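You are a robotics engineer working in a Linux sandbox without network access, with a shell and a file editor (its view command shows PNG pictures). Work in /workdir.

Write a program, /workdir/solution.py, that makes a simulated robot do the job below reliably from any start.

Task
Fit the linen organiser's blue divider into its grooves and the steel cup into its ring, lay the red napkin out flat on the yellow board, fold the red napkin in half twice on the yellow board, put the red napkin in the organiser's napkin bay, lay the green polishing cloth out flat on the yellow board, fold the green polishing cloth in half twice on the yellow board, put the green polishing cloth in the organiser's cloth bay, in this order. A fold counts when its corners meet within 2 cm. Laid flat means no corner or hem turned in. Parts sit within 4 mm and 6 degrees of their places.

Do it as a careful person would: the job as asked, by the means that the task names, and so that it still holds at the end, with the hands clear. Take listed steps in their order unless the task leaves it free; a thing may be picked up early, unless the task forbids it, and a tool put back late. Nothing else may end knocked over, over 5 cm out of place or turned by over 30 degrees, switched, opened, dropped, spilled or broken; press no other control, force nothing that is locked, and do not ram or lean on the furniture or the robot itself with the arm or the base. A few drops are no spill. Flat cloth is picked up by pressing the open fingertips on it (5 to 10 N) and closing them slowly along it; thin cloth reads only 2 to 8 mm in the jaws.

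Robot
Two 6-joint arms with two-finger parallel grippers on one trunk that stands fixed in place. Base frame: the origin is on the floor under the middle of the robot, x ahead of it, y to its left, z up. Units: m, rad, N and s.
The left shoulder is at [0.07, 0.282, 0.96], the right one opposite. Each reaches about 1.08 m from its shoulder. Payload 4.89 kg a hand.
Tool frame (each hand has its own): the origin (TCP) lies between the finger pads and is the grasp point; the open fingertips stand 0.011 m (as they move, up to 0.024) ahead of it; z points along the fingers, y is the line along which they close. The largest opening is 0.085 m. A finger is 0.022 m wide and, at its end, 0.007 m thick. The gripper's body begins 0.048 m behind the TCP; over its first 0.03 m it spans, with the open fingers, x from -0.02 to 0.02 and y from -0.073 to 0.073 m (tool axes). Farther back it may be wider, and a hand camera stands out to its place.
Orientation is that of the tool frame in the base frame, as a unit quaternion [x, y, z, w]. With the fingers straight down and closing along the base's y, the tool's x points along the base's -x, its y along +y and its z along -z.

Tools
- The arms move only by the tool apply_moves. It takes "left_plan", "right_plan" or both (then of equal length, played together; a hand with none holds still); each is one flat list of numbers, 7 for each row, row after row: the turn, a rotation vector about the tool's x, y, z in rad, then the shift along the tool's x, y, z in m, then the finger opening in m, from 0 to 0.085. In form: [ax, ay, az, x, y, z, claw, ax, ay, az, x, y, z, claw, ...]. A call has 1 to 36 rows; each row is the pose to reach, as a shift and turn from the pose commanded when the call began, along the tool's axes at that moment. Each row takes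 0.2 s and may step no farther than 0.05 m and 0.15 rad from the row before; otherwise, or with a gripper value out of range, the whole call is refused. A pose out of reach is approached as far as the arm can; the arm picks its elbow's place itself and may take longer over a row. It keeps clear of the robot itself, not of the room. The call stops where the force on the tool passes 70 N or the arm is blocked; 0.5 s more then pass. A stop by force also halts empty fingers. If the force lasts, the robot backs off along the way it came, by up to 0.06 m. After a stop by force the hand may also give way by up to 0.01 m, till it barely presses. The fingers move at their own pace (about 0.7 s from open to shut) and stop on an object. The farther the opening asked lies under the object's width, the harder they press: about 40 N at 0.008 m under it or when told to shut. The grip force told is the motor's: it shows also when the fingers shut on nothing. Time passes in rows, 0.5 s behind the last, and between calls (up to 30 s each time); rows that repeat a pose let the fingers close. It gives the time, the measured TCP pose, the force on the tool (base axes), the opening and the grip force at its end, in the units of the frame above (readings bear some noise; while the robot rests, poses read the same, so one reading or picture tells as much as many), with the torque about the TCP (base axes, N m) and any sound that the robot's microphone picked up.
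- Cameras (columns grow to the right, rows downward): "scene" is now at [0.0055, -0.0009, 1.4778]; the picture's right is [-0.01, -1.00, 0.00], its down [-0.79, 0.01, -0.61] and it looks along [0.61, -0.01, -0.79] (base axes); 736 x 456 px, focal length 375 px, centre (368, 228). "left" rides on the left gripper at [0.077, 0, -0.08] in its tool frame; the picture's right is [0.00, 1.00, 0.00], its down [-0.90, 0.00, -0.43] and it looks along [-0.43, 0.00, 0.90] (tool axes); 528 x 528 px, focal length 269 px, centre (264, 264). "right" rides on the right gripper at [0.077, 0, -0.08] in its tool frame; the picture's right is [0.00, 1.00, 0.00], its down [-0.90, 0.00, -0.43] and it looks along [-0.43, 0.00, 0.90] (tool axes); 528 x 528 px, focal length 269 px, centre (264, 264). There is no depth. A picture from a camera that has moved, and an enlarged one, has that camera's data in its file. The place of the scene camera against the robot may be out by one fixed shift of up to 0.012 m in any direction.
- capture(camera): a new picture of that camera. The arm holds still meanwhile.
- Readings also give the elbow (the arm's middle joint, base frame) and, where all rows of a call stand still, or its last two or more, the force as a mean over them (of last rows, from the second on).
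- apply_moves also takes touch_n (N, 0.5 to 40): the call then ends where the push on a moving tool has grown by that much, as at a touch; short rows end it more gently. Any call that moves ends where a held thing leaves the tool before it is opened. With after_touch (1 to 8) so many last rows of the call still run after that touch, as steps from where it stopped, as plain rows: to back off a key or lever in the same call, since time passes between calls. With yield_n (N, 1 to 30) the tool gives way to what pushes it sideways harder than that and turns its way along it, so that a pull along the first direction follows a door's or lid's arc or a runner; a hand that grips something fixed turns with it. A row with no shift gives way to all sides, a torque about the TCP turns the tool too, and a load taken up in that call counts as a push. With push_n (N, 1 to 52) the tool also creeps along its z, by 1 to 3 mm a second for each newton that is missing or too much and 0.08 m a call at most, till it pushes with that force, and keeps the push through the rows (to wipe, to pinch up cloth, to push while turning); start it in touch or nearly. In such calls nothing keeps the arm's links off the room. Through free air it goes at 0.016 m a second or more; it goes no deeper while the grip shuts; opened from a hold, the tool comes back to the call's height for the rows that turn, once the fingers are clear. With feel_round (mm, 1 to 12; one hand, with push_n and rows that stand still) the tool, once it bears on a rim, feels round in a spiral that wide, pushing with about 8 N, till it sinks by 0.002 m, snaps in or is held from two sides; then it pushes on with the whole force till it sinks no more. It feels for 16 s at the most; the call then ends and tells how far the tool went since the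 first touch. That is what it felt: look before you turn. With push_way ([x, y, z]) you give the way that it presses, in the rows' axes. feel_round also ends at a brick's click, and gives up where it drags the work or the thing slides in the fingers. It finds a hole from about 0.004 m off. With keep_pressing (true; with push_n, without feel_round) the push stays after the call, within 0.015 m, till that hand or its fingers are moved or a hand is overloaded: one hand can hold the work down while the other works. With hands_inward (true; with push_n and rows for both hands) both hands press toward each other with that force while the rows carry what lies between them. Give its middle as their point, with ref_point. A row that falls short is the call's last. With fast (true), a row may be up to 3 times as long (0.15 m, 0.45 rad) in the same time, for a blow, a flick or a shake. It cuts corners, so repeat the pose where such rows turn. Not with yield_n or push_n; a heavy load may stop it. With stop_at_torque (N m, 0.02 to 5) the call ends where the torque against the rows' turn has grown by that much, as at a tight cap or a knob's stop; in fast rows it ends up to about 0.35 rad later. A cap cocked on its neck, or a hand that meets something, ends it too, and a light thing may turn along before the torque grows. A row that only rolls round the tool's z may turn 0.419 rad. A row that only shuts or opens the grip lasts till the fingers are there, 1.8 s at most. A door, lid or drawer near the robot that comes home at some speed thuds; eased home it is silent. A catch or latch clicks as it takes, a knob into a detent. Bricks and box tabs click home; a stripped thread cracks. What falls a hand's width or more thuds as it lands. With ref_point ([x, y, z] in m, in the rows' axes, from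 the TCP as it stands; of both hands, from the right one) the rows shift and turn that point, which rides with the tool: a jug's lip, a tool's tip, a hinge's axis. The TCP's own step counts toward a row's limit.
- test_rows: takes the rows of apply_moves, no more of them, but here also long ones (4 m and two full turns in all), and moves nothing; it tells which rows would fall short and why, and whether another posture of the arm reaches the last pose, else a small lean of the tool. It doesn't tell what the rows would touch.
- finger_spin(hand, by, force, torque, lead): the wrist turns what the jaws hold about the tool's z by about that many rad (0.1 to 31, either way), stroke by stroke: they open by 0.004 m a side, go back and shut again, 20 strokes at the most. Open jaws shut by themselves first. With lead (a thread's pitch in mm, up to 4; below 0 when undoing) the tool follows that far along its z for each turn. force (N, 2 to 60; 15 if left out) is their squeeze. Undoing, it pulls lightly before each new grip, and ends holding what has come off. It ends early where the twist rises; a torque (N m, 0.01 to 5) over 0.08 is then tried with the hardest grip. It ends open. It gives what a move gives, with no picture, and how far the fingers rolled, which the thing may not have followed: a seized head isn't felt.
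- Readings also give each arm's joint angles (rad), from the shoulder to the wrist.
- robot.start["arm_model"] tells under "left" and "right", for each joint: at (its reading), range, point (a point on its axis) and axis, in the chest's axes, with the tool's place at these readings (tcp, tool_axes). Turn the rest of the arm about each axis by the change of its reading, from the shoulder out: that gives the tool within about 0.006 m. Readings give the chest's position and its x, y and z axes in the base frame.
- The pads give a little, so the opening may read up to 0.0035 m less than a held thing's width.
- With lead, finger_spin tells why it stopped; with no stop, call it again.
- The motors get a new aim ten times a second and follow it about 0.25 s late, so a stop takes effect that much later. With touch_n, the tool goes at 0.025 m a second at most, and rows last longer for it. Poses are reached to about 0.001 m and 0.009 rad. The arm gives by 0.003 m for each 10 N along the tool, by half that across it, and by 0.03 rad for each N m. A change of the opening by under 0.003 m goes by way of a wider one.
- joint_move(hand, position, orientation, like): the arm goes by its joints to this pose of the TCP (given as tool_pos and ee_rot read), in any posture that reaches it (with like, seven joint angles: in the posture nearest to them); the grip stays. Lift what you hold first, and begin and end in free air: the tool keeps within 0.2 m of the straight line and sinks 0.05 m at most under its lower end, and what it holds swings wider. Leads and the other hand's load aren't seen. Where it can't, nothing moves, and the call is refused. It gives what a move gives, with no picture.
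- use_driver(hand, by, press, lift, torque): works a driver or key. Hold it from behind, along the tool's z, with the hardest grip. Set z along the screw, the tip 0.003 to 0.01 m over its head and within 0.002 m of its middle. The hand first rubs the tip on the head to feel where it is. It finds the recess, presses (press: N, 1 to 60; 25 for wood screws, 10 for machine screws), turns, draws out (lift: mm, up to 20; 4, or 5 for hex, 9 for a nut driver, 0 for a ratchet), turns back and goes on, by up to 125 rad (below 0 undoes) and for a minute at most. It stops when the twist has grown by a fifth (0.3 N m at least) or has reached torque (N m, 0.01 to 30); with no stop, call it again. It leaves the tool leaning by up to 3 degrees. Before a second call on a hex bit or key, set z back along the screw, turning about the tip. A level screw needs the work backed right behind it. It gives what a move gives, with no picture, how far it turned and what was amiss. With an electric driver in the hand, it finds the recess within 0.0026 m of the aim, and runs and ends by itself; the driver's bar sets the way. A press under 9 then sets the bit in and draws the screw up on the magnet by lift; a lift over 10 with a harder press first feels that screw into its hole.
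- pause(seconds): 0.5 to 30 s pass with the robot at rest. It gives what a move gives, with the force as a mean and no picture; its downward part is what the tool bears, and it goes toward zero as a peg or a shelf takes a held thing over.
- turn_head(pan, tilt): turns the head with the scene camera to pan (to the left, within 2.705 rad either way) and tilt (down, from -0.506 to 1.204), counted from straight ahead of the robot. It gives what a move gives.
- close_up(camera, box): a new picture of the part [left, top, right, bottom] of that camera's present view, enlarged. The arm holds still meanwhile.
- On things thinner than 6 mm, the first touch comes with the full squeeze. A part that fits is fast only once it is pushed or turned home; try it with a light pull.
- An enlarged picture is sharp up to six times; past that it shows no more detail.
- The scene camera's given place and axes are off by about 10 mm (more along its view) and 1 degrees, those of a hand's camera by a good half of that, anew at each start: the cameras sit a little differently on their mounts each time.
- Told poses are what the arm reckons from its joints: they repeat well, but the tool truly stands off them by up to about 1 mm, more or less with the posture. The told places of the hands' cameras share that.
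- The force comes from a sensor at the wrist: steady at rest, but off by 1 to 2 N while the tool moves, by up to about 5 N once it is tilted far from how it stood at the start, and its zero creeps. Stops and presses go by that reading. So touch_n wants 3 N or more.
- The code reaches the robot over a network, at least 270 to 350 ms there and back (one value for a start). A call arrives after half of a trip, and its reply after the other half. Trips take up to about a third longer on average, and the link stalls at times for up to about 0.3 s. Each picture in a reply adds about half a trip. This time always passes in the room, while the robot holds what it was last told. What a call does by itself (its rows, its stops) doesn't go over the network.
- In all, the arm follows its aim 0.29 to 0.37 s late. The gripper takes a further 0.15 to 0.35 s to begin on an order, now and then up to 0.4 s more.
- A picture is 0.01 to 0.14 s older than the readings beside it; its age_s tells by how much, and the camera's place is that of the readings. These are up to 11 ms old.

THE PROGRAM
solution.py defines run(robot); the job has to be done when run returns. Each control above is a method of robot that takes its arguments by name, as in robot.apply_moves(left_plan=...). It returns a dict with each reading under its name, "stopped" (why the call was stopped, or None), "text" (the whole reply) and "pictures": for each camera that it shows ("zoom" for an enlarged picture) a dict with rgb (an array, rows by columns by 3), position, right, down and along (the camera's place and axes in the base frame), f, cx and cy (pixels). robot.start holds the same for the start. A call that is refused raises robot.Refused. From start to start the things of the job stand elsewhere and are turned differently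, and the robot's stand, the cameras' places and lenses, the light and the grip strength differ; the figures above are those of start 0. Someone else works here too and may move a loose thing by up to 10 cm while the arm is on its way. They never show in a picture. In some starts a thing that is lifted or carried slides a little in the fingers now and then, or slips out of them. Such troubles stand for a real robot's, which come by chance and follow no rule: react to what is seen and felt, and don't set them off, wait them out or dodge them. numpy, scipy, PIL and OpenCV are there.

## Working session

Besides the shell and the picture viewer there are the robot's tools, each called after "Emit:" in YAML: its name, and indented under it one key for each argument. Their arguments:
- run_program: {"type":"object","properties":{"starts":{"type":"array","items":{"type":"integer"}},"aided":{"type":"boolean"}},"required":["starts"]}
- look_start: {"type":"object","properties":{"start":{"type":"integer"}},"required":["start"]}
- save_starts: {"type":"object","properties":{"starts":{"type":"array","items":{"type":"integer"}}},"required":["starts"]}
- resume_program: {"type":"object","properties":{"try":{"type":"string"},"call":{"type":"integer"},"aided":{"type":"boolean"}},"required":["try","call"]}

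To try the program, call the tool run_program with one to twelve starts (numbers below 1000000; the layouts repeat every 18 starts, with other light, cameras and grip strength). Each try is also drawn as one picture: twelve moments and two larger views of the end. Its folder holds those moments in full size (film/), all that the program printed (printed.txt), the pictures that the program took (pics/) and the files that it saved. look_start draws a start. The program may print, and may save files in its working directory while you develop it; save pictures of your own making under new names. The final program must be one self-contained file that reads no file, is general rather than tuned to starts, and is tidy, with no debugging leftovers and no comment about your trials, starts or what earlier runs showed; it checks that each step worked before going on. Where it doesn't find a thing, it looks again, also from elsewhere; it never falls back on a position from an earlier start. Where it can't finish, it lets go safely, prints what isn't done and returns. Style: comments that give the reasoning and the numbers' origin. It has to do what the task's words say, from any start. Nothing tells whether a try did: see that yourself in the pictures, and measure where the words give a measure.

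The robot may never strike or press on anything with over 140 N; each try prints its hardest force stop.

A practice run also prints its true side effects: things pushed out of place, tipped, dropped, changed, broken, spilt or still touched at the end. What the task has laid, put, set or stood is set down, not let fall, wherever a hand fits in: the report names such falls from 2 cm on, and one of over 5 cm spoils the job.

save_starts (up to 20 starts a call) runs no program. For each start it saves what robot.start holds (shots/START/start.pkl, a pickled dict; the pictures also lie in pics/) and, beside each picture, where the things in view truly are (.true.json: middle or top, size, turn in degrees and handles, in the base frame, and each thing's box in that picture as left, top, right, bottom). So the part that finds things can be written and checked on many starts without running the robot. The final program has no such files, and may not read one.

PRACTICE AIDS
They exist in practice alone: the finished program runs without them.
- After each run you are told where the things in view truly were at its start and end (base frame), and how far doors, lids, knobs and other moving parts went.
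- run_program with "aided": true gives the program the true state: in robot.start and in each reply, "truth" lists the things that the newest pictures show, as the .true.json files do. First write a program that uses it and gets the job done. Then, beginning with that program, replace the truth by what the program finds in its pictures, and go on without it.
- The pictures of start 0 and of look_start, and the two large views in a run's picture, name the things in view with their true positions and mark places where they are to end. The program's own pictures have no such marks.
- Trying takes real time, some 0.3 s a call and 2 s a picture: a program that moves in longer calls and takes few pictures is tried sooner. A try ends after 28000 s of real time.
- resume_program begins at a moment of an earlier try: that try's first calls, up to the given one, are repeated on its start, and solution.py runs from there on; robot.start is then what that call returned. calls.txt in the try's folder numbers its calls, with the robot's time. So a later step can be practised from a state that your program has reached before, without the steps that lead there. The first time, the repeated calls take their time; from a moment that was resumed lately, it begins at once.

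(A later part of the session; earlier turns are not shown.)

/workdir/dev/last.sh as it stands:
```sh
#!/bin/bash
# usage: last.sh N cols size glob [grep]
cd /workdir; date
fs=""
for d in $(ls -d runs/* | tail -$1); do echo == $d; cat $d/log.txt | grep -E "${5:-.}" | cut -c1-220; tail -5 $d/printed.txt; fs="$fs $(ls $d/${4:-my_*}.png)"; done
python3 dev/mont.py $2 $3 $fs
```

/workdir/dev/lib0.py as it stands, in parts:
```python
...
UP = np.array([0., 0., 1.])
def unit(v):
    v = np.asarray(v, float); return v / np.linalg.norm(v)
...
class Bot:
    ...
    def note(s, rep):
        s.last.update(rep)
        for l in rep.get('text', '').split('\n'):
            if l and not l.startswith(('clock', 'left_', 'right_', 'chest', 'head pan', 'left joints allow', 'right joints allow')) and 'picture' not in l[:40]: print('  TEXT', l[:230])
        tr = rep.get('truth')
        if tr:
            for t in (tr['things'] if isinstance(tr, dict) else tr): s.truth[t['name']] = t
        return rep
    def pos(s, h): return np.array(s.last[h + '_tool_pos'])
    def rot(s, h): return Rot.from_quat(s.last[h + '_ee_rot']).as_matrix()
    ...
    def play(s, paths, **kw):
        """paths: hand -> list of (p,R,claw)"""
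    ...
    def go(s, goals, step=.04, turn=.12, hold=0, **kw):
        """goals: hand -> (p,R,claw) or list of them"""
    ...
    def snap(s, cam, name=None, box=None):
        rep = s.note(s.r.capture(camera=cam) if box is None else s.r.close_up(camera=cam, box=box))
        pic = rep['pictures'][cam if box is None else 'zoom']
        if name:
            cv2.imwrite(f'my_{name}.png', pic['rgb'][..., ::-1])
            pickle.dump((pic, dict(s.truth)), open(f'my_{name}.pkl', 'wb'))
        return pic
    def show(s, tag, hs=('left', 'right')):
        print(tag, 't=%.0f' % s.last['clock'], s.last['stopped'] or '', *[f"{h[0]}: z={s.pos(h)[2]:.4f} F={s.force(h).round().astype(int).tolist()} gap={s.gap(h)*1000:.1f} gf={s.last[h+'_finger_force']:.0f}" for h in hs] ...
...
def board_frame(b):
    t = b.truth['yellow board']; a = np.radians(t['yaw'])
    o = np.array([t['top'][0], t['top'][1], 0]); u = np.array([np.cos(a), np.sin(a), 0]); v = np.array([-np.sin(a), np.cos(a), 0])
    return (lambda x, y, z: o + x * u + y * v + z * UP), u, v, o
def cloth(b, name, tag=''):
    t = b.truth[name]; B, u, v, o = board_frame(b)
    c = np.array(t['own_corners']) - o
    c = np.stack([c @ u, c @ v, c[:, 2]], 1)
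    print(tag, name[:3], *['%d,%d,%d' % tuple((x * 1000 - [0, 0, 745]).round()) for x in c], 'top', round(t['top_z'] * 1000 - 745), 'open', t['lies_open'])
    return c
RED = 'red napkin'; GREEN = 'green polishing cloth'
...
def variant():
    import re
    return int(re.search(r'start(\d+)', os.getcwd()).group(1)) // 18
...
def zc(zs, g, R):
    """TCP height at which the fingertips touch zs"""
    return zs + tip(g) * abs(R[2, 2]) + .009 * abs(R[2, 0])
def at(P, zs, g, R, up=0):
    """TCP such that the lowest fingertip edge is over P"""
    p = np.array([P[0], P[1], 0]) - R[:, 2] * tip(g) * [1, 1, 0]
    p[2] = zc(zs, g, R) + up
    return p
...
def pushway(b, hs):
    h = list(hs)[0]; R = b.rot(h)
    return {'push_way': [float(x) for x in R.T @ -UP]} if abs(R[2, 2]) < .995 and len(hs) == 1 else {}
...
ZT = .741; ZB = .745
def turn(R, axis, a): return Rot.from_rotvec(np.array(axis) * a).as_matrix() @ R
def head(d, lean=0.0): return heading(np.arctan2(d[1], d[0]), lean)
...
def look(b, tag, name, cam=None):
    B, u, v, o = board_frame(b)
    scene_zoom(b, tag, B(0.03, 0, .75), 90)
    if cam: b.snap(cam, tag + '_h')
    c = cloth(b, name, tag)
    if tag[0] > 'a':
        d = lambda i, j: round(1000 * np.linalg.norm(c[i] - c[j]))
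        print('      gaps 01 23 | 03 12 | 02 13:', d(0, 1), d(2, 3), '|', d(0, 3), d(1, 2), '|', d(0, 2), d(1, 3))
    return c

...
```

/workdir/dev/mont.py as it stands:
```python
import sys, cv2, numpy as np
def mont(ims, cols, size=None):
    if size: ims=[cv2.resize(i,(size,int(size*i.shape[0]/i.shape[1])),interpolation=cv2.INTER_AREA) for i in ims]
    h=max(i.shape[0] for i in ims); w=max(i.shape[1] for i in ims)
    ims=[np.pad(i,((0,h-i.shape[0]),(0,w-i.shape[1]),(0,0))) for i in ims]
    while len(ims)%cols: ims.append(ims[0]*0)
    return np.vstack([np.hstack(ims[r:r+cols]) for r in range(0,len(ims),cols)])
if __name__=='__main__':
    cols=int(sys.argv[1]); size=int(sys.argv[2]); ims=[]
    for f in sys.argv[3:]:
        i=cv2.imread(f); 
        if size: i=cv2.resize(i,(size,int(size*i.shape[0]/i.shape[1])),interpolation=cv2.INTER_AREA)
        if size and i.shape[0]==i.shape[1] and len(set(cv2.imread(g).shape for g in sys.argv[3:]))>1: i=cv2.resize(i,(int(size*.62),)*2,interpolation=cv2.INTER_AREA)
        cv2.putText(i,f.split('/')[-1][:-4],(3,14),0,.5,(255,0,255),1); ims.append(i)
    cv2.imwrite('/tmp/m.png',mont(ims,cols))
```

```bash
/workdir/dev/last.sh 3 9 220 'my_*' '^---|^pinched|lifted|TEXT'
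```

```text
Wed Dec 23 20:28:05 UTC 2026
== runs/007_start11
--- 0 0.03 7
pinched t=18  r: z=0.7649 F=[1, 0, 8] gap=0.0 gf=16
  TEXT 5.87 times; it has an f, cx and cy of its own
  TEXT stopped in row 3 (right hand): the held thing left the tool; the commanded pose is now the measured one
lifted t=20 stopped in row 3 (right hand): the held thing left the tool; the commanded pose is now the measured one r: z=0.7705 F=[0, 0, 0] gap=0.0 gf=17
  TEXT 5.87 times; it has an f, cx and cy of its own
  TEXT 5.87 times; it has an f, cx and cy of its own
--- 0.25 0.03 7
pinched t=39  r: z=0.7666 F=[1, 1, 4] gap=0.0 gf=34
  TEXT 5.87 times; it has an f, cx and cy of its own
lifted t=41  r: z=0.7845 F=[0, 0, 0] gap=0.0 gf=35
  TEXT 5.87 times; it has an f, cx and cy of its own
  TEXT 5.87 times; it has an f, cx and cy of its own
--- 0.5 0.03 7
pinched t=58  r: z=0.7665 F=[-1, 1, 11] gap=1.5 gf=43
  TEXT 5.87 times; it has an f, cx and cy of its own
lifted t=60  r: z=0.7844 F=[0, 2, 0] gap=1.5 gf=43
  TEXT 5.87 times; it has an f, cx and cy of its own
  TEXT 5.87 times; it has an f, cx and cy of its own
--- 0.25 0.05 7
pinched t=80  r: z=0.7667 F=[-1, 1, 7] gap=1.9 gf=33
  TEXT 5.87 times; it has an f, cx and cy of its own
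lifted t=82  r: z=0.7841 F=[0, 2, 0] gap=1.5 gf=33
  TEXT 5.87 times; it has an f, cx and cy of its own
  TEXT 5.87 times; it has an f, cx and cy of its own
--- 0.5 0.05 7
pinched t=100  r: z=0.7670 F=[-2, 0, 12] gap=1.9 gf=32
  TEXT 5.87 times; it has an f, cx and cy of its own
lifted t=103  r: z=0.7846 F=[1, 2, 0] gap=1.9 gf=32
  TEXT 5.87 times; it has an f, cx and cy of its own
  TEXT 5.87 times; it has an f, cx and cy of its own
== runs/007_start29
--- 0 0.02 7
pinched t=14  r: z=0.7651 F=[-2, -1, 6] gap=0.0 gf=33
  TEXT 5.87 times; it has an f, cx and cy of its own
lifted t=16  r: z=0.7823 F=[-1, 0, 0] gap=0.0 gf=33
  TEXT 5.87 times; it has an f, cx and cy of its own
  TEXT 5.87 times; it has an f, cx and cy of its own
--- 0.1 0.03 7
pinched t=37  r: z=0.7662 F=[0, 0, 2] gap=0.0 gf=15
  TEXT 5.87 times; it has an f, cx and cy of its own
lifted t=39  r: z=0.7836 F=[0, 0, 0] gap=0.0 gf=15
  TEXT 5.87 times; it has an f, cx and cy of its own
  TEXT 5.87 times; it has an f, cx and cy of its own
--- 0.25 0.04 10
pinched t=57  r: z=0.7668 F=[-5, -3, 19] gap=1.7 gf=40
  TEXT 5.87 times; it has an f, cx and cy of its own
lifted t=60  r: z=0.7836 F=[0, 1, 0] gap=1.7 gf=40
  TEXT 5.87 times; it has an f, cx and cy of its own
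  TEXT 5.87 times; it has an f, cx and cy of its own
--- 0.5 0.04 10
pinched t=77  r: z=0.7665 F=[-1, 0, 10] gap=2.1 gf=31
  TEXT 5.87 times; it has an f, cx and cy of its own
lifted t=79  r: z=0.7828 F=[-1, 1, 0] gap=2.1 gf=30
  TEXT 5.87 times; it has an f, cx and cy of its own
  TEXT 5.87 times; it has an f, cx and cy of its own
--- 0.7 0.06 10
pinched t=100  r: z=0.7658 F=[-2, 2, 10] gap=2.1 gf=41
  TEXT 5.87 times; it has an f, cx and cy of its own
lifted t=102  r: z=0.7819 F=[0, 2, -1] gap=2.1 gf=40
  TEXT 5.87 times; it has an f, cx and cy of its own
  TEXT 5.87 times; it has an f, cx and cy of its own
== runs/007_start47
--- 0 0.04 4
pinched t=19  r: z=0.7652 F=[-1, -1, 5] gap=2.0 gf=12
  TEXT 5.87 times; it has an f, cx and cy of its own
lifted t=22  r: z=0.7832 F=[0, 0, -1] gap=2.0 gf=12
  TEXT 5.87 times; it has an f, cx and cy of its own
  TEXT 5.87 times; it has an f, cx and cy of its own
--- 0.25 0.03 4
pinched t=48  r: z=0.7671 F=[0, 0, 6] gap=2.0 gf=11
  TEXT 5.87 times; it has an f, cx and cy of its own
lifted t=51  r: z=0.7860 F=[0, 0, -1] gap=2.0 gf=10
  TEXT 5.87 times; it has an f, cx and cy of its own
  TEXT 5.87 times; it has an f, cx and cy of its own
--- 0.25 0.03 15
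pinched t=74  r: z=0.7670 F=[-4, -1, 17] gap=7.2 gf=10
  TEXT 5.87 times; it has an f, cx and cy of its own
lifted t=76  r: z=0.7812 F=[0, 1, 0] gap=1.6 gf=34
  TEXT 5.87 times; it has an f, cx and cy of its own
  TEXT 5.87 times; it has an f, cx and cy of its own
--- 0.4 0.06 5
pinched t=105  r: z=0.7675 F=[0, 1, 6] gap=2.4 gf=15
  TEXT 5.87 times; it has an f, cx and cy of its own
lifted t=108  r: z=0.7856 F=[0, 1, -1] gap=2.0 gf=15
  TEXT 5.87 times; it has an f, cx and cy of its own
  TEXT 5.87 times; it has an f, cx and cy of its own
--- 0 0.015 7
pinched t=125  r: z=0.7649 F=[-1, -1, 8] gap=0.0 gf=28
  TEXT 5.87 times; it has an f, cx and cy of its own
lifted t=128  r: z=0.7816 F=[0, 0, 0] gap=0.0 gf=27
  TEXT 5.87 times; it has an f, cx and cy of its own
  TEXT 5.87 times; it has an f, cx and cy of its own
```

View /tmp/m.png

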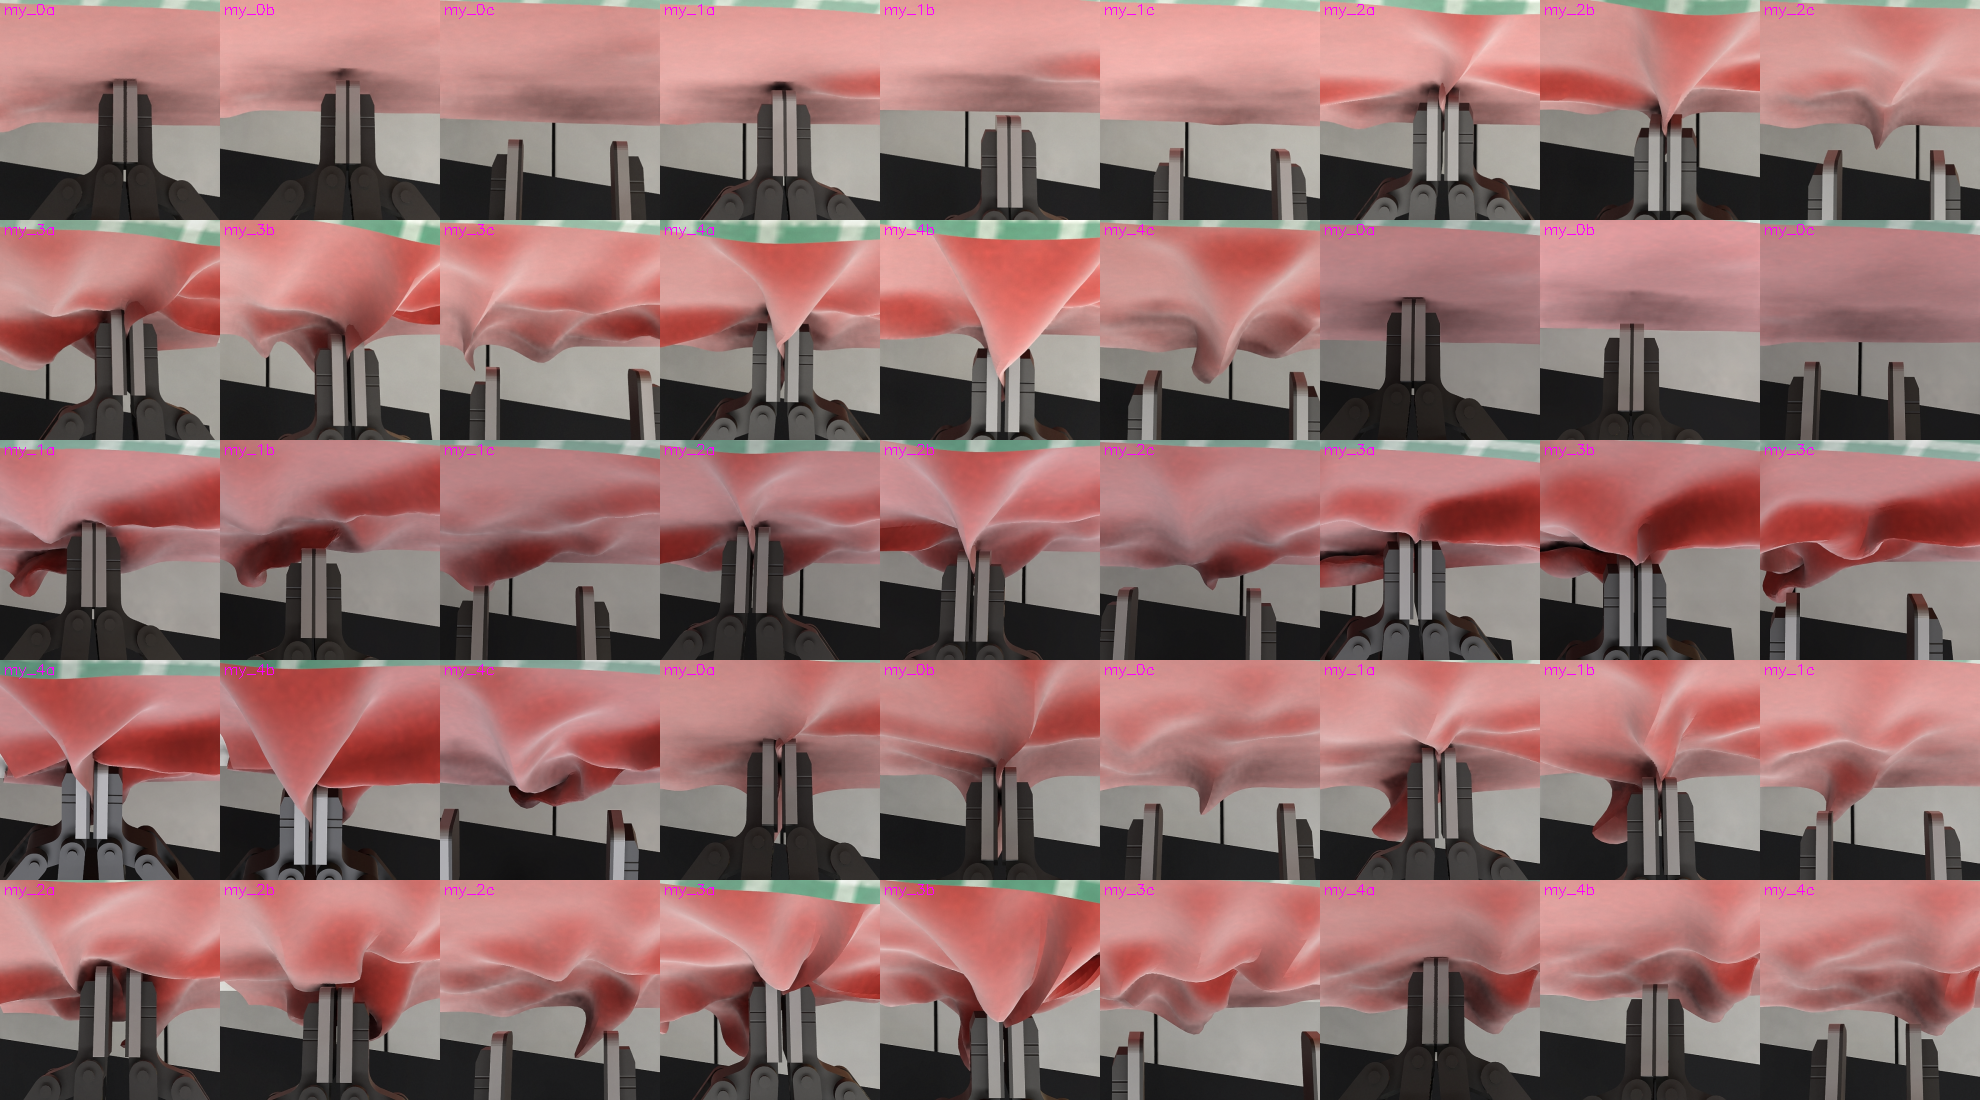

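```bash
cd /workdir; sed -i "s/and 'picture' not in l\[:40\]/and 'picture' not in l[:40] and 'cx and cy' not in l/" dev/lib0.py; for d in runs/007_start47 runs/007_start11; do grep -v TEXT $d/log.txt | cut -c1-110 | head -18; done; sed -n 1,14p runs/007_start47/calls.txt | tr '\n' ';'
python3 dev/mont.py 3 500 runs/007_start47/my_0?.png runs/007_start11/my_4?.png
```

```text
 red -376,-178,-4 -127,-191,-6 -112,61,0 -361,73,-4 top 1 open 1.0
--- 0 0.04 4
 red -376,-178,-4 -127,-191,-6 -112,61,0 -361,73,-4 top 1 open 1.0
pinched t=19  r: z=0.7652 F=[-1, -1, 5] gap=2.0 gf=12
lifted t=22  r: z=0.7832 F=[0, 0, -1] gap=2.0 gf=12
 red -350,-189,-5 -163,-197,-8 -116,37,1 -360,62,-4 top 46 open 0.89
unpinched t=28  r: z=0.7614 F=[-1, -1, 6] gap=52.4 gf=0
--- 0.25 0.03 4
 red -372,-184,-4 -145,-200,-12 -113,47,0 -360,66,-4 top 12 open 0.99
pinched t=48  r: z=0.7671 F=[0, 0, 6] gap=2.0 gf=11
lifted t=51  r: z=0.7860 F=[0, 0, -1] gap=2.0 gf=10
 red -354,-191,-5 -168,-201,-9 -115,30,0 -359,61,-4 top 34 open 0.89
unpinched t=58  r: z=0.7646 F=[0, 0, 4] gap=42.0 gf=0
--- 0.25 0.03 15
 red -369,-187,-4 -156,-204,-19 -113,38,0 -359,64,-4 top 19 open 0.97
pinched t=74  r: z=0.7670 F=[-4, -1, 17] gap=7.2 gf=10
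lifted t=76  r: z=0.7812 F=[0, 1, 0] gap=1.6 gf=34
 red -332,-198,-2 -166,-204,-13 -114,40,0 -361,46,-4 top 28 open 0.87
 red -376,-178,-4 -127,-191,-6 -112,61,0 -361,73,-4 top 1 open 1.0
--- 0 0.03 7
 red -376,-178,-4 -127,-191,-6 -112,61,0 -361,73,-4 top 1 open 1.0
pinched t=18  r: z=0.7649 F=[1, 0, 8] gap=0.0 gf=16
lifted t=20 stopped in row 3 (right hand): the held thing left the tool; the commanded pose is now the measure
 red -369,-180,-4 -127,-189,-6 -112,60,0 -361,70,-4 top 1 open 1.0
unpinched t=27  r: z=0.7632 F=[1, 0, 4] gap=42.2 gf=0
--- 0.25 0.03 7
 red -397,-167,-5 -151,-197,-9 -116,48,0 -361,80,-4 top 2 open 1.0
pinched t=39  r: z=0.7666 F=[1, 1, 4] gap=0.0 gf=34
lifted t=41  r: z=0.7845 F=[0, 0, 0] gap=0.0 gf=35
 red -376,-178,-4 -129,-180,-5 -116,49,0 -363,73,-4 top 16 open 1.0
unpinched t=47  r: z=0.7651 F=[1, 1, 4] gap=42.2 gf=0
--- 0.5 0.03 7
 red -389,-171,-4 -145,-194,-7 -115,52,0 -363,76,-4 top 6 open 1.0
pinched t=58  r: z=0.7665 F=[-1, 1, 11] gap=1.5 gf=43
lifted t=60  r: z=0.7844 F=[0, 2, 0] gap=1.5 gf=43
 red -366,-177,-4 -156,-187,-5 -120,33,0 -364,64,-4 top 27 open 0.89
1 5.5 s apply_moves;2 7.1 s apply_moves;3 8.7 s apply_moves;4 19.0 s apply_moves;5 19.3 s close_up;6 21.5 s apply_moves;7 21.9 s close_up;8 23.4 s apply_moves;9 28.1 s apply_moves;10 29.3 s apply_moves;11 29.6 s close_up;12 31.4 s apply_moves;13 33.1 s apply_moves;14 48.1 s apply_moves;
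```

View /tmp/m.png

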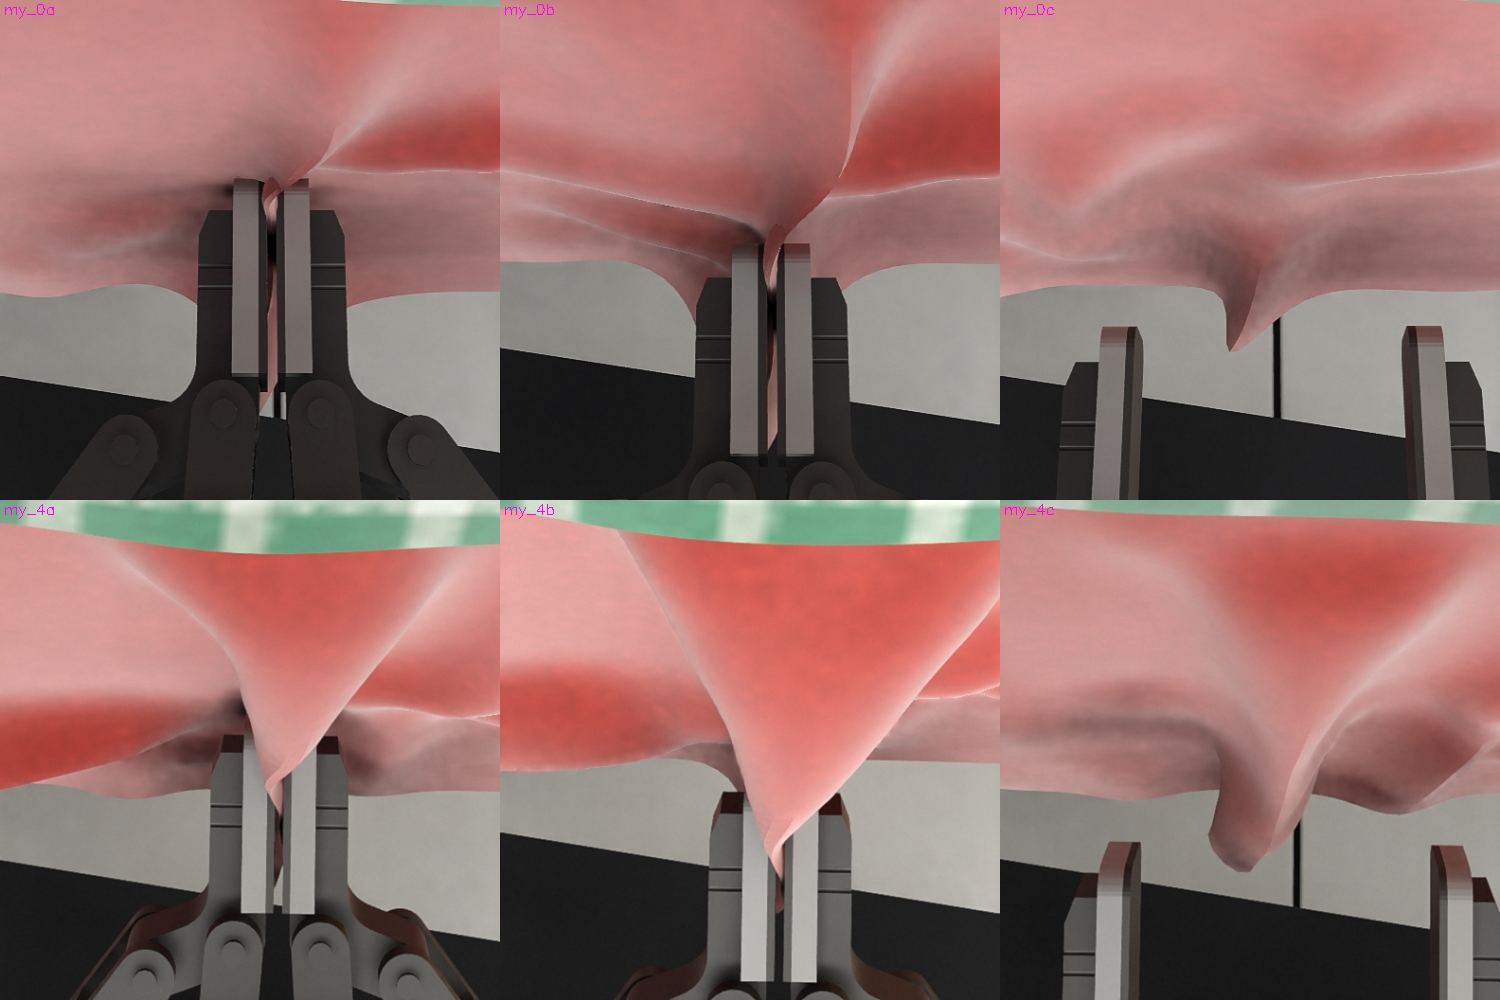

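```bash
cd /workdir/dev && python3 - <<'EOF'
s=open('lib0.py').read()
s+='''
def wig(i): return UP * 0 + np.array([1, 0, 0]) * .0004 * (i % 2)
def pinch(b, spots, zs, g=.045, N=7, shift=None, rate=.004):
    shift = shift or {}
    b.go({h: [(at(P, zs, g, R, .035), R, g), (at(P, zs, g, R, .02), R, g), (at(P, zs, g, R, .01), R, g), (at(P, zs, g, R, .003), R, g)] for h, (P, R) in spots.items()}, turn=.14)
    cs = [g] * 4 + list(np.linspace(g, 0, int(g / rate) + 1)[1:]) + [0] * 5
    b.play({h: [(b.pos(h) + wig(i) + shift.get(h, np.zeros(3)) * (1 - c / g), R, c) for i, c in enumerate(cs)] for h, (P, R) in spots.items()}, push_n=N, **pushway(b, spots))
    b.show('pinched', list(spots))
def unpinch(b, hs, zs, g=.05, N=5, shift=None, rate=.004):
    shift = shift or {}
    b.go({h: (np.array([*b.pos(h)[:2], zc(zs, 0, b.rot(h)) + .003]), None, 0) for h in hs}, step=.01)
    cs = [0] * 4 + list(np.linspace(0, g, int(g / rate) + 1)[1:]) + [g] * 3
    b.play({h: [(b.pos(h) + wig(i) + shift.get(h, np.zeros(3)) * cs[max(i - 1, 0)] / g, b.rot(h), c) for i, c in enumerate(cs)] for h in hs}, push_n=N, **pushway(b, hs))
    b.show('unpinched', hs)
def press(b, spots, zs, N, slide=None, g=0, hold=4):
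    b.go({h: [(np.array([*b.pos(h)[:2], max(b.pos(h)[2], zs + .06)]), None, None), (at(P, zs, g, R, .04), R, g), (at(P, zs, g, R, .015), R, g), (at(P, zs, g, R, .003), R, g)] for h, (P, R) in spots.items()}, turn=.14)
    n = int(max(np.linalg.norm(d) for d in slide.values()) / .004) + 1 if slide else 0
    b.play({h: [(b.pos(h), R, g)] * hold + [(b.pos(h) + slide[h] * (i + 1) / n, R, g) for i in range(n)] for h, (P, R) in spots.items()}, push_n=N, **pushway(b, spots))
    b.show('pressed', list(spots))
    b.go({h: (b.pos(h) + UP * .04, None, None) for h in spots})
def view(b, tag, name, h='right', P=None):
    B, u, v, o = board_frame(b); P = B(0, 0, .745) if P is None else P
    o = 'left' if h == 'right' else 'right'
    d = unit(-b.rot(h)[:, 0] * [1, 1, 0]); R = head(d, -.2)
    p = P + UP * .2 + d * .0
    away = B(-.22, .2, .93) if o == 'left' else B(0.1, -.3, .93)
    b.go({h: [(b.pos(h) + UP * .05, None, None), (p, R, .085)], o: [(b.pos(o) + UP * .05, None, None), (away, head(unit(-b.rot(o)[:, 0] * [1, 1, 0])), .085)]}, turn=.14, step=.048)
    b.snap(h, tag + '_h')
    return look(b, tag, name)
def layout(b, name, g=.045, mode=0):
    B, u, v, o = board_frame(b)
    c = cloth(b, name); L = .25 if name == RED else .26
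    gc = cloth(b, GREEN)
    def edge(vv): return np.interp(vv, [c[1][1], c[2][1]], [c[1][0], c[2][0]])
    e = unit((c[2] - c[3]) * [1, 1, 0]); ang = np.arctan2(e[1], e[0])
    w = g / 2 + .008 if mode == 0 else .013
    if name == RED: vs = {'right': -.183 + w, 'left': min(c[2][1], gc[1][1]) - w}
    else: vs = {'right': c[1][1] + w, 'left': c[2][1] - w}
    if mode == 0:
        Rs = {'right': head(u), 'left': head(u)}; back = .167; inn = .01; sh = {'right': v * g / 2, 'left': -v * g / 2}
        if vs['left'] - vs['right'] - g < .135: sh = {h: x * max(0, (vs['left'] - vs['right'] - .135) / g) for h, x in sh.items()}
    else:
        Rs = {'right': head(v, .15), 'left': head(-v, .15)}; back = .163 + g / 2; inn = g / 2 + .008; sh = {h: u * 0 for h in vs}
    uv = {h: np.array([min(edge(x) - inn, -back), x]) for h, x in vs.items()}
    b.go({h: (B(uv[h][0], uv[h][1] + (.05 if h == 'left' else -.05), .87), Rs[h], g) for h in vs}, turn=.14)
    pinch(b, {h: (B(*uv[h], 0), Rs[h]) for h in vs}, ZT, g, shift=sh)
    Q = np.array([[np.cos(ang), np.sin(ang)], [-np.sin(ang), np.cos(ang)]])
    centre = c[2][:2] + np.array([-L / 2, -L / 2]) @ Q
    goal = {h: Q @ (uv[h] + [0, sh[h] @ v] - centre) - [g / 2 * mode, 0] for h in vs}
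    Rg = {h: turn(Rs[h], UP, -ang) for h in vs}
    mid = {h: uv[h] + [0, sh[h] @ v] + (goal[h] - uv[h] - [0, sh[h] @ v]) * [.55, 1.2] for h in vs}
    b.go({h: [(b.pos(h) + UP * .025, None, 0), (at(B(*mid[h], 0), ZB, 0, Rg[h], .03), Rg[h], 0), (at(B(*goal[h], 0), ZB, 0, Rg[h], .012), Rg[h], 0)] for h in vs}, step=.02)
    b.show('dragged')
    G = g + .012
    unpinch(b, list(vs), ZB, G, shift={h: u * G / 2 if mode else (v if h == 'left' else -v) * G / 2 for h in vs})
    return view(b, 'a1_laid', name)
def laydown(b, name, hs, n, H, end, tag, roll=.6):
    tp = {h: b.pos(h) + b.rot(h)[:, 2] * .024 for h in hs}; Rs = {h: b.rot(h) for h in hs}
    axis = np.cross(-UP, n)
    def pose(h, x, z, r):
        R = turn(Rs[h], axis, r); return (tp[h] + n * x + UP * z - R[:, 2] * .024, R, 0)
    b.go({h: [pose(h, 0, H + .015, 0), pose(h, end + H + .07, H + .015, 0)] for h in hs}, step=.02, hold=2)
    b.show('up', hs); look(b, tag + '1_up', name)
    path = [(H + .055, H - .004, 0), (H + .015, H - .012, .2), (H * .55, H * .5, .6), (0, .012, 1)]
    b.go({h: [pose(h, end + x, z, r * roll) for x, z, r in path] for h in hs}, step=.012)
    def off(h, x, z): p, R, _ = pose(h, end + x, .012 + z, roll); return (p, R, .025)
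    b.go({h: [off(h, 0, 0)] * 2 + [off(h, -.04, .015), off(h, -.055, .07)] for h in hs}, step=.012)
    return view(b, tag + '3_free', name)
def fold(b, name, PR, PL, n, half, g, lean, zs, tag, end, roll=.6, N=7):
    w = unit(PL - PR); hs = ('right', 'left')
    Rs = {'right': head(w, lean), 'left': head(-w, lean)}; Ps = {'right': PR, 'left': PL}
    b.go({h: (at(Ps[h] + w * (.06 if h == 'left' else -.06), zs, g, Rs[h], .1), Rs[h], g) for h in hs}, turn=.14)
    pinch(b, {h: (Ps[h], Rs[h]) for h in hs}, zs, g, N=N)
    cloth(b, name, 'pinch')
    return laydown(b, name, hs, n, half - g / 2, end, tag, roll)
'''
s=s.replace("if tag[0] > 'a':","if 1:").replace("""    c = cloth(b, name, tag)
""","""    c = cloth(b, name, tag)
""")
open('lib0.py','w').write(s)
EOF
cat > e7.py <<'EOF'
def run(robot):
    b = Bot(robot); V = variant()
    B, u, v, o = board_frame(b)
    c = layout(b, RED, mode=1 if V == 1 else 0)
    if V != 2:
        ins = lambda i: B(*(c[i] + unit(c.mean(0) - c[i]) * .022)[:2], 0)
        if V == 1:
            press(b, {'right': (ins(1), head(u)), 'left': (ins(3), head(u))}, ZB, 5, {'right': unit(u - v) * .014, 'left': unit(v - u) * .014})
        press(b, {'right': (ins(1), head(u)), 'left': (ins(2), head(u, .2))}, ZB, 5, {'right': -v * .014, 'left': v * .014})
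        c = view(b, 'a2_smooth', RED)
    mR = (c[0] + c[1]) / 2; mL = (c[2] + c[3]) / 2; d = unit((mL - mR) * [1, 1, 0])
    PR = B(*(mR + d * .015)[:2], 0); PL = B(*(mL - d * .015)[:2], 0); w = unit(PL - PR); n = np.cross(w, UP)
    c = fold(b, RED, PR, PL, n, .125, .045, 0, ZB, 'b', -.045 - (mR + mL)[0] / 2)
    m = c.mean(0); P = B(m[0], m[1], 0)
    if V == 0:
        for x in (.105, .08):
            press(b, {'right': (P - n * .113 - w * x, head(w)), 'left': (P - n * .113 + w * x, head(-w))}, ZB, 20, hold=8)
        b.go({'left': (B(-.1, .25, .9), None, None)})
        for x in (.03, 0, -.03): press(b, {'right': (P - n * .113 - w * x, head(w))}, ZB, 20, hold=8)
        c = view(b, 'b4_iron', RED)
        m = c.mean(0); P = B(m[0], m[1], 0)
    if V < 3:
        c = fold(b, RED, P - n * .015, P - n * .105, w, .125, .085 if V == 2 else .065, .25, ZB + .001, 'c', -.04 - m[1])
    else:
        pinch(b, {'right': (P - n * .06, head(n))}, ZB + .001, .085)
        laydown(b, RED, ['right'], w, .125 - .04, -.04 - m[1], 'c')
EOF
cat lib0.py e7.py > ../solution.py
```

```text
(no output)
```

Emit:
run_program:
  starts: [11,29,47,65]
  aided: true

```text
start 11: the program ran to its end; ended at 160 s after 54 calls; force stops 0; side effects: none; picture: runs/008_start11/film.png
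truly, at the start (base frame, m): divider middle [0.793, -0.017, 0.773], turned -44.0 degrees; straw cup middle [0.706, 0.089, 0.775], turned 134.0 degrees; red napkin middle [0.441, -0.019, 0.741], its own corners [[0.259, -0.011, 0.741], [0.426, -0.196, 0.739], [0.615, -0.029, 0.745], [0.447, 0.156, 0.741]], 100% lying open; yellow board top [0.651, -0.151, 0.744], turned -45.0 degrees; organiser's napkin bay top [0.799, -0.371, 0.745], turned -45.0 degrees; green polishing cloth middle [0.555, 0.155, 0.74], its own corners [[0.375, 0.159, 0.711], [0.534, -0.028, 0.742], [0.734, 0.139, 0.741], [0.565, 0.329, 0.718]], 100% lying open; organiser's cloth bay top [0.922, -0.247, 0.745], turned -45.0 degrees; divider rest middle [0.793, -0.017, 0.75], turned -44.0 degrees
truly, at the end (base frame, m): divider middle [0.794, -0.018, 0.773], turned -45.0 degrees; straw cup middle [0.755, -0.037, 0.778], turned -108.0 degrees; red napkin middle [0.707, -0.224, 0.76], its own corners [[0.745, -0.208, 0.771], [0.772, -0.246, 0.748], [0.781, -0.207, 0.759], [0.759, -0.178, 0.766]], 26% lying open; yellow board top [0.651, -0.151, 0.744], turned -45.0 degrees; organiser's napkin bay top [0.799, -0.371, 0.745], turned -45.0 degrees; green polishing cloth middle [0.716, -0.134, 0.756], its own corners [[0.667, -0.239, 0.758], [0.717, -0.22, 0.745], [0.708, -0.031, 0.745], [0.583, -0.059, 0.745]], 51% lying open; organiser's cloth bay top [0.922, -0.247, 0.745], turned -45.0 degrees; divider rest middle [0.794, -0.017, 0.75], turned -45.0 degrees; linen organiser middle [0.84, -0.288, 0.757], turned -45.0 degrees; valve spring middle [0.933, 0.028, 0.763], turned 135.0 degrees; measure leaflet middle [0.885, 0.388, 0.873], turned 45.0 degrees; plunger middle [0.99, 0.085, 0.777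], turned 135.0 degrees; chamber seal middle [0.993, -0.032, 0.761], turned 135.0 degrees; drying board middle [0.993, 0.025, 0.756], turned 45.0 degrees

start 29: the program ran to its end; ended at 130 s after 38 calls; force stops 0; side effects: none; picture: runs/008_start29/film.png
truly, at the start (base frame, m): divider middle [0.793, -0.017, 0.773], turned -44.0 degrees; straw cup middle [0.706, 0.089, 0.775], turned 134.0 degrees; red napkin middle [0.441, -0.019, 0.741], its own corners [[0.259, -0.011, 0.741], [0.426, -0.196, 0.739], [0.615, -0.029, 0.745], [0.447, 0.156, 0.741]], 100% lying open; yellow board top [0.651, -0.151, 0.744], turned -45.0 degrees; organiser's napkin bay top [0.799, -0.371, 0.745], turned -45.0 degrees; green polishing cloth middle [0.555, 0.155, 0.74], its own corners [[0.375, 0.159, 0.711], [0.534, -0.028, 0.742], [0.734, 0.139, 0.741], [0.565, 0.329, 0.718]], 100% lying open; organiser's cloth bay top [0.922, -0.247, 0.745], turned -45.0 degrees; divider rest middle [0.793, -0.017, 0.75], turned -44.0 degrees
truly, at the end (base frame, m): divider middle [0.793, -0.017, 0.773], turned -44.0 degrees; straw cup middle [0.706, 0.089, 0.775], turned 134.0 degrees; red napkin middle [0.65, -0.164, 0.751], its own corners [[0.693, -0.106, 0.745], [0.704, -0.166, 0.745], [0.755, -0.188, 0.745], [0.664, -0.084, 0.745]], 35% lying open; yellow board top [0.651, -0.151, 0.744], turned -45.0 degrees; organiser's napkin bay top [0.799, -0.371, 0.745], turned -45.0 degrees; green polishing cloth middle [0.556, 0.155, 0.74], its own corners [[0.375, 0.158, 0.713], [0.537, -0.028, 0.741], [0.734, 0.139, 0.741], [0.565, 0.328, 0.718]], 100% lying open; organiser's cloth bay top [0.922, -0.247, 0.745], turned -45.0 degrees; divider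 rest middle [0.793, -0.017, 0.75], turned -44.0 degrees; linen organiser middle [0.84, -0.288, 0.757], turned -45.0 degrees; valve spring middle [0.933, 0.028, 0.763], turned 135.0 degrees; measure leaflet middle [0.885, 0.388, 0.873], turned 45.0 degrees; plunger middle [0.99, 0.085, 0.777], turned 135.0 degrees; chamber seal middle [0.993, -0.032, 0.761], turned 135.0 degrees; drying board middle [0.993, 0.025, 0.756], turned 45.0 degrees

start 47: the program ran to its end; ended at 127 s after 29 calls; force stops 0; side effects: none; picture: runs/008_start47/film.png
truly, at the start (base frame, m): divider middle [0.793, -0.017, 0.773], turned -44.0 degrees; straw cup middle [0.706, 0.089, 0.775], turned 134.0 degrees; red napkin middle [0.441, -0.019, 0.741], its own corners [[0.259, -0.011, 0.741], [0.426, -0.196, 0.739], [0.615, -0.029, 0.745], [0.447, 0.156, 0.741]], 100% lying open; yellow board top [0.651, -0.151, 0.744], turned -45.0 degrees; organiser's napkin bay top [0.799, -0.371, 0.745], turned -45.0 degrees; green polishing cloth middle [0.555, 0.155, 0.74], its own corners [[0.375, 0.159, 0.711], [0.534, -0.028, 0.742], [0.734, 0.139, 0.741], [0.565, 0.329, 0.718]], 100% lying open; organiser's cloth bay top [0.922, -0.247, 0.745], turned -45.0 degrees; linen organiser middle [0.84, -0.288, 0.757], turned -45.0 degrees; divider rest middle [0.793, -0.017, 0.75], turned -44.0 degrees; measure leaflet middle [0.885, 0.388, 0.873], turned 45.0 degrees
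truly, at the end (base frame, m): divider middle [0.793, -0.017, 0.773], turned -44.0 degrees; straw cup middle [0.705, 0.088, 0.775], turned 137.0 degrees; red napkin middle [0.68, -0.241, 0.761], its own corners [[0.652, -0.202, 0.745], [0.661, -0.233, 0.744], [0.75, -0.22, 0.745], [0.693, -0.177, 0.746]], 24% lying open; yellow board top [0.651, -0.151, 0.744], turned -45.0 degrees; organiser's napkin bay top [0.799, -0.371, 0.745], turned -45.0 degrees; green polishing cloth middle [0.554, 0.152, 0.74], its own corners [[0.373, 0.158, 0.714], [0.534, -0.03, 0.741], [0.733, 0.137, 0.741], [0.565, 0.329, 0.722]], 100% lying open; organiser's cloth bay top [0.922, -0.247, 0.745], turned -45.0 degrees; divider rest middle [0.793, -0.017, 0.75], turned -44.0 degrees; linen organiser middle [0.84, -0.288, 0.757], turned -45.0 degrees; valve spring middle [0.933, 0.028, 0.763], turned 135.0 degrees; measure leaflet middle [0.885, 0.388, 0.873], turned 45.0 degrees; plunger middle [0.99, 0.085, 0.777], turned 135.0 degrees; chamber seal middle [0.993, -0.032, 0.761], turned 135.0 degrees; drying board middle [0.993, 0.025, 0.756], turned 45.0 degrees

start 65: the program ran to its end; ended at 111 s after 34 calls; force stops 0; side effects: none; picture: runs/008_start65/film.png
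truly, at the start (base frame, m): divider middle [0.793, -0.017, 0.773], turned -44.0 degrees; straw cup middle [0.706, 0.089, 0.775], turned 134.0 degrees; red napkin middle [0.441, -0.019, 0.741], its own corners [[0.259, -0.011, 0.741], [0.426, -0.196, 0.739], [0.615, -0.029, 0.745], [0.447, 0.156, 0.741]], 100% lying open; yellow board top [0.651, -0.151, 0.744], turned -45.0 degrees; organiser's napkin bay top [0.799, -0.371, 0.745], turned -45.0 degrees; green polishing cloth middle [0.555, 0.155, 0.74], its own corners [[0.375, 0.159, 0.711], [0.534, -0.028, 0.742], [0.734, 0.139, 0.741], [0.565, 0.329, 0.718]], 100% lying open; organiser's cloth bay top [0.922, -0.247, 0.745], turned -45.0 degrees; divider rest middle [0.793, -0.017, 0.75], turned -44.0 degrees; measure leaflet middle [0.885, 0.388, 0.873], turned 45.0 degrees; linen organiser middle [0.84, -0.288, 0.757], turned -45.0 degrees
truly, at the end (base frame, m): divider middle [0.793, -0.017, 0.773], turned -44.0 degrees; straw cup middle [0.755, -0.04, 0.779], turned -105.0 degrees; red napkin middle [0.71, -0.222, 0.761], its own corners [[0.719, -0.182, 0.745], [0.695, -0.272, 0.746], [0.814, -0.193, 0.754], [0.704, -0.173, 0.751]], 25% lying open; yellow board top [0.651, -0.151, 0.744], turned -45.0 degrees; organiser's napkin bay top [0.799, -0.371, 0.745], turned -45.0 degrees; green polishing cloth middle [0.704, -0.126, 0.758], its own corners [[0.677, -0.229, 0.746], [0.753, -0.218, 0.773], [0.703, -0.04, 0.745], [0.575, -0.074, 0.745]], 50% lying open; organiser's cloth bay top [0.922, -0.247, 0.745], turned -45.0 degrees; divider rest middle [0.793, -0.017, 0.75], turned -44.0 degrees; linen organiser middle [0.84, -0.288, 0.757], turned -45.0 degrees; valve spring middle [0.933, 0.028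, 0.763], turned 135.0 degrees; measure leaflet middle [0.885, 0.388, 0.873], turned 45.0 degrees; plunger middle [0.99, 0.085, 0.777], turned 135.0 degrees; chamber seal middle [0.993, -0.032, 0.761], turned 135.0 degrees; drying board middle [0.993, 0.025, 0.756], turned 45.0 degrees
```

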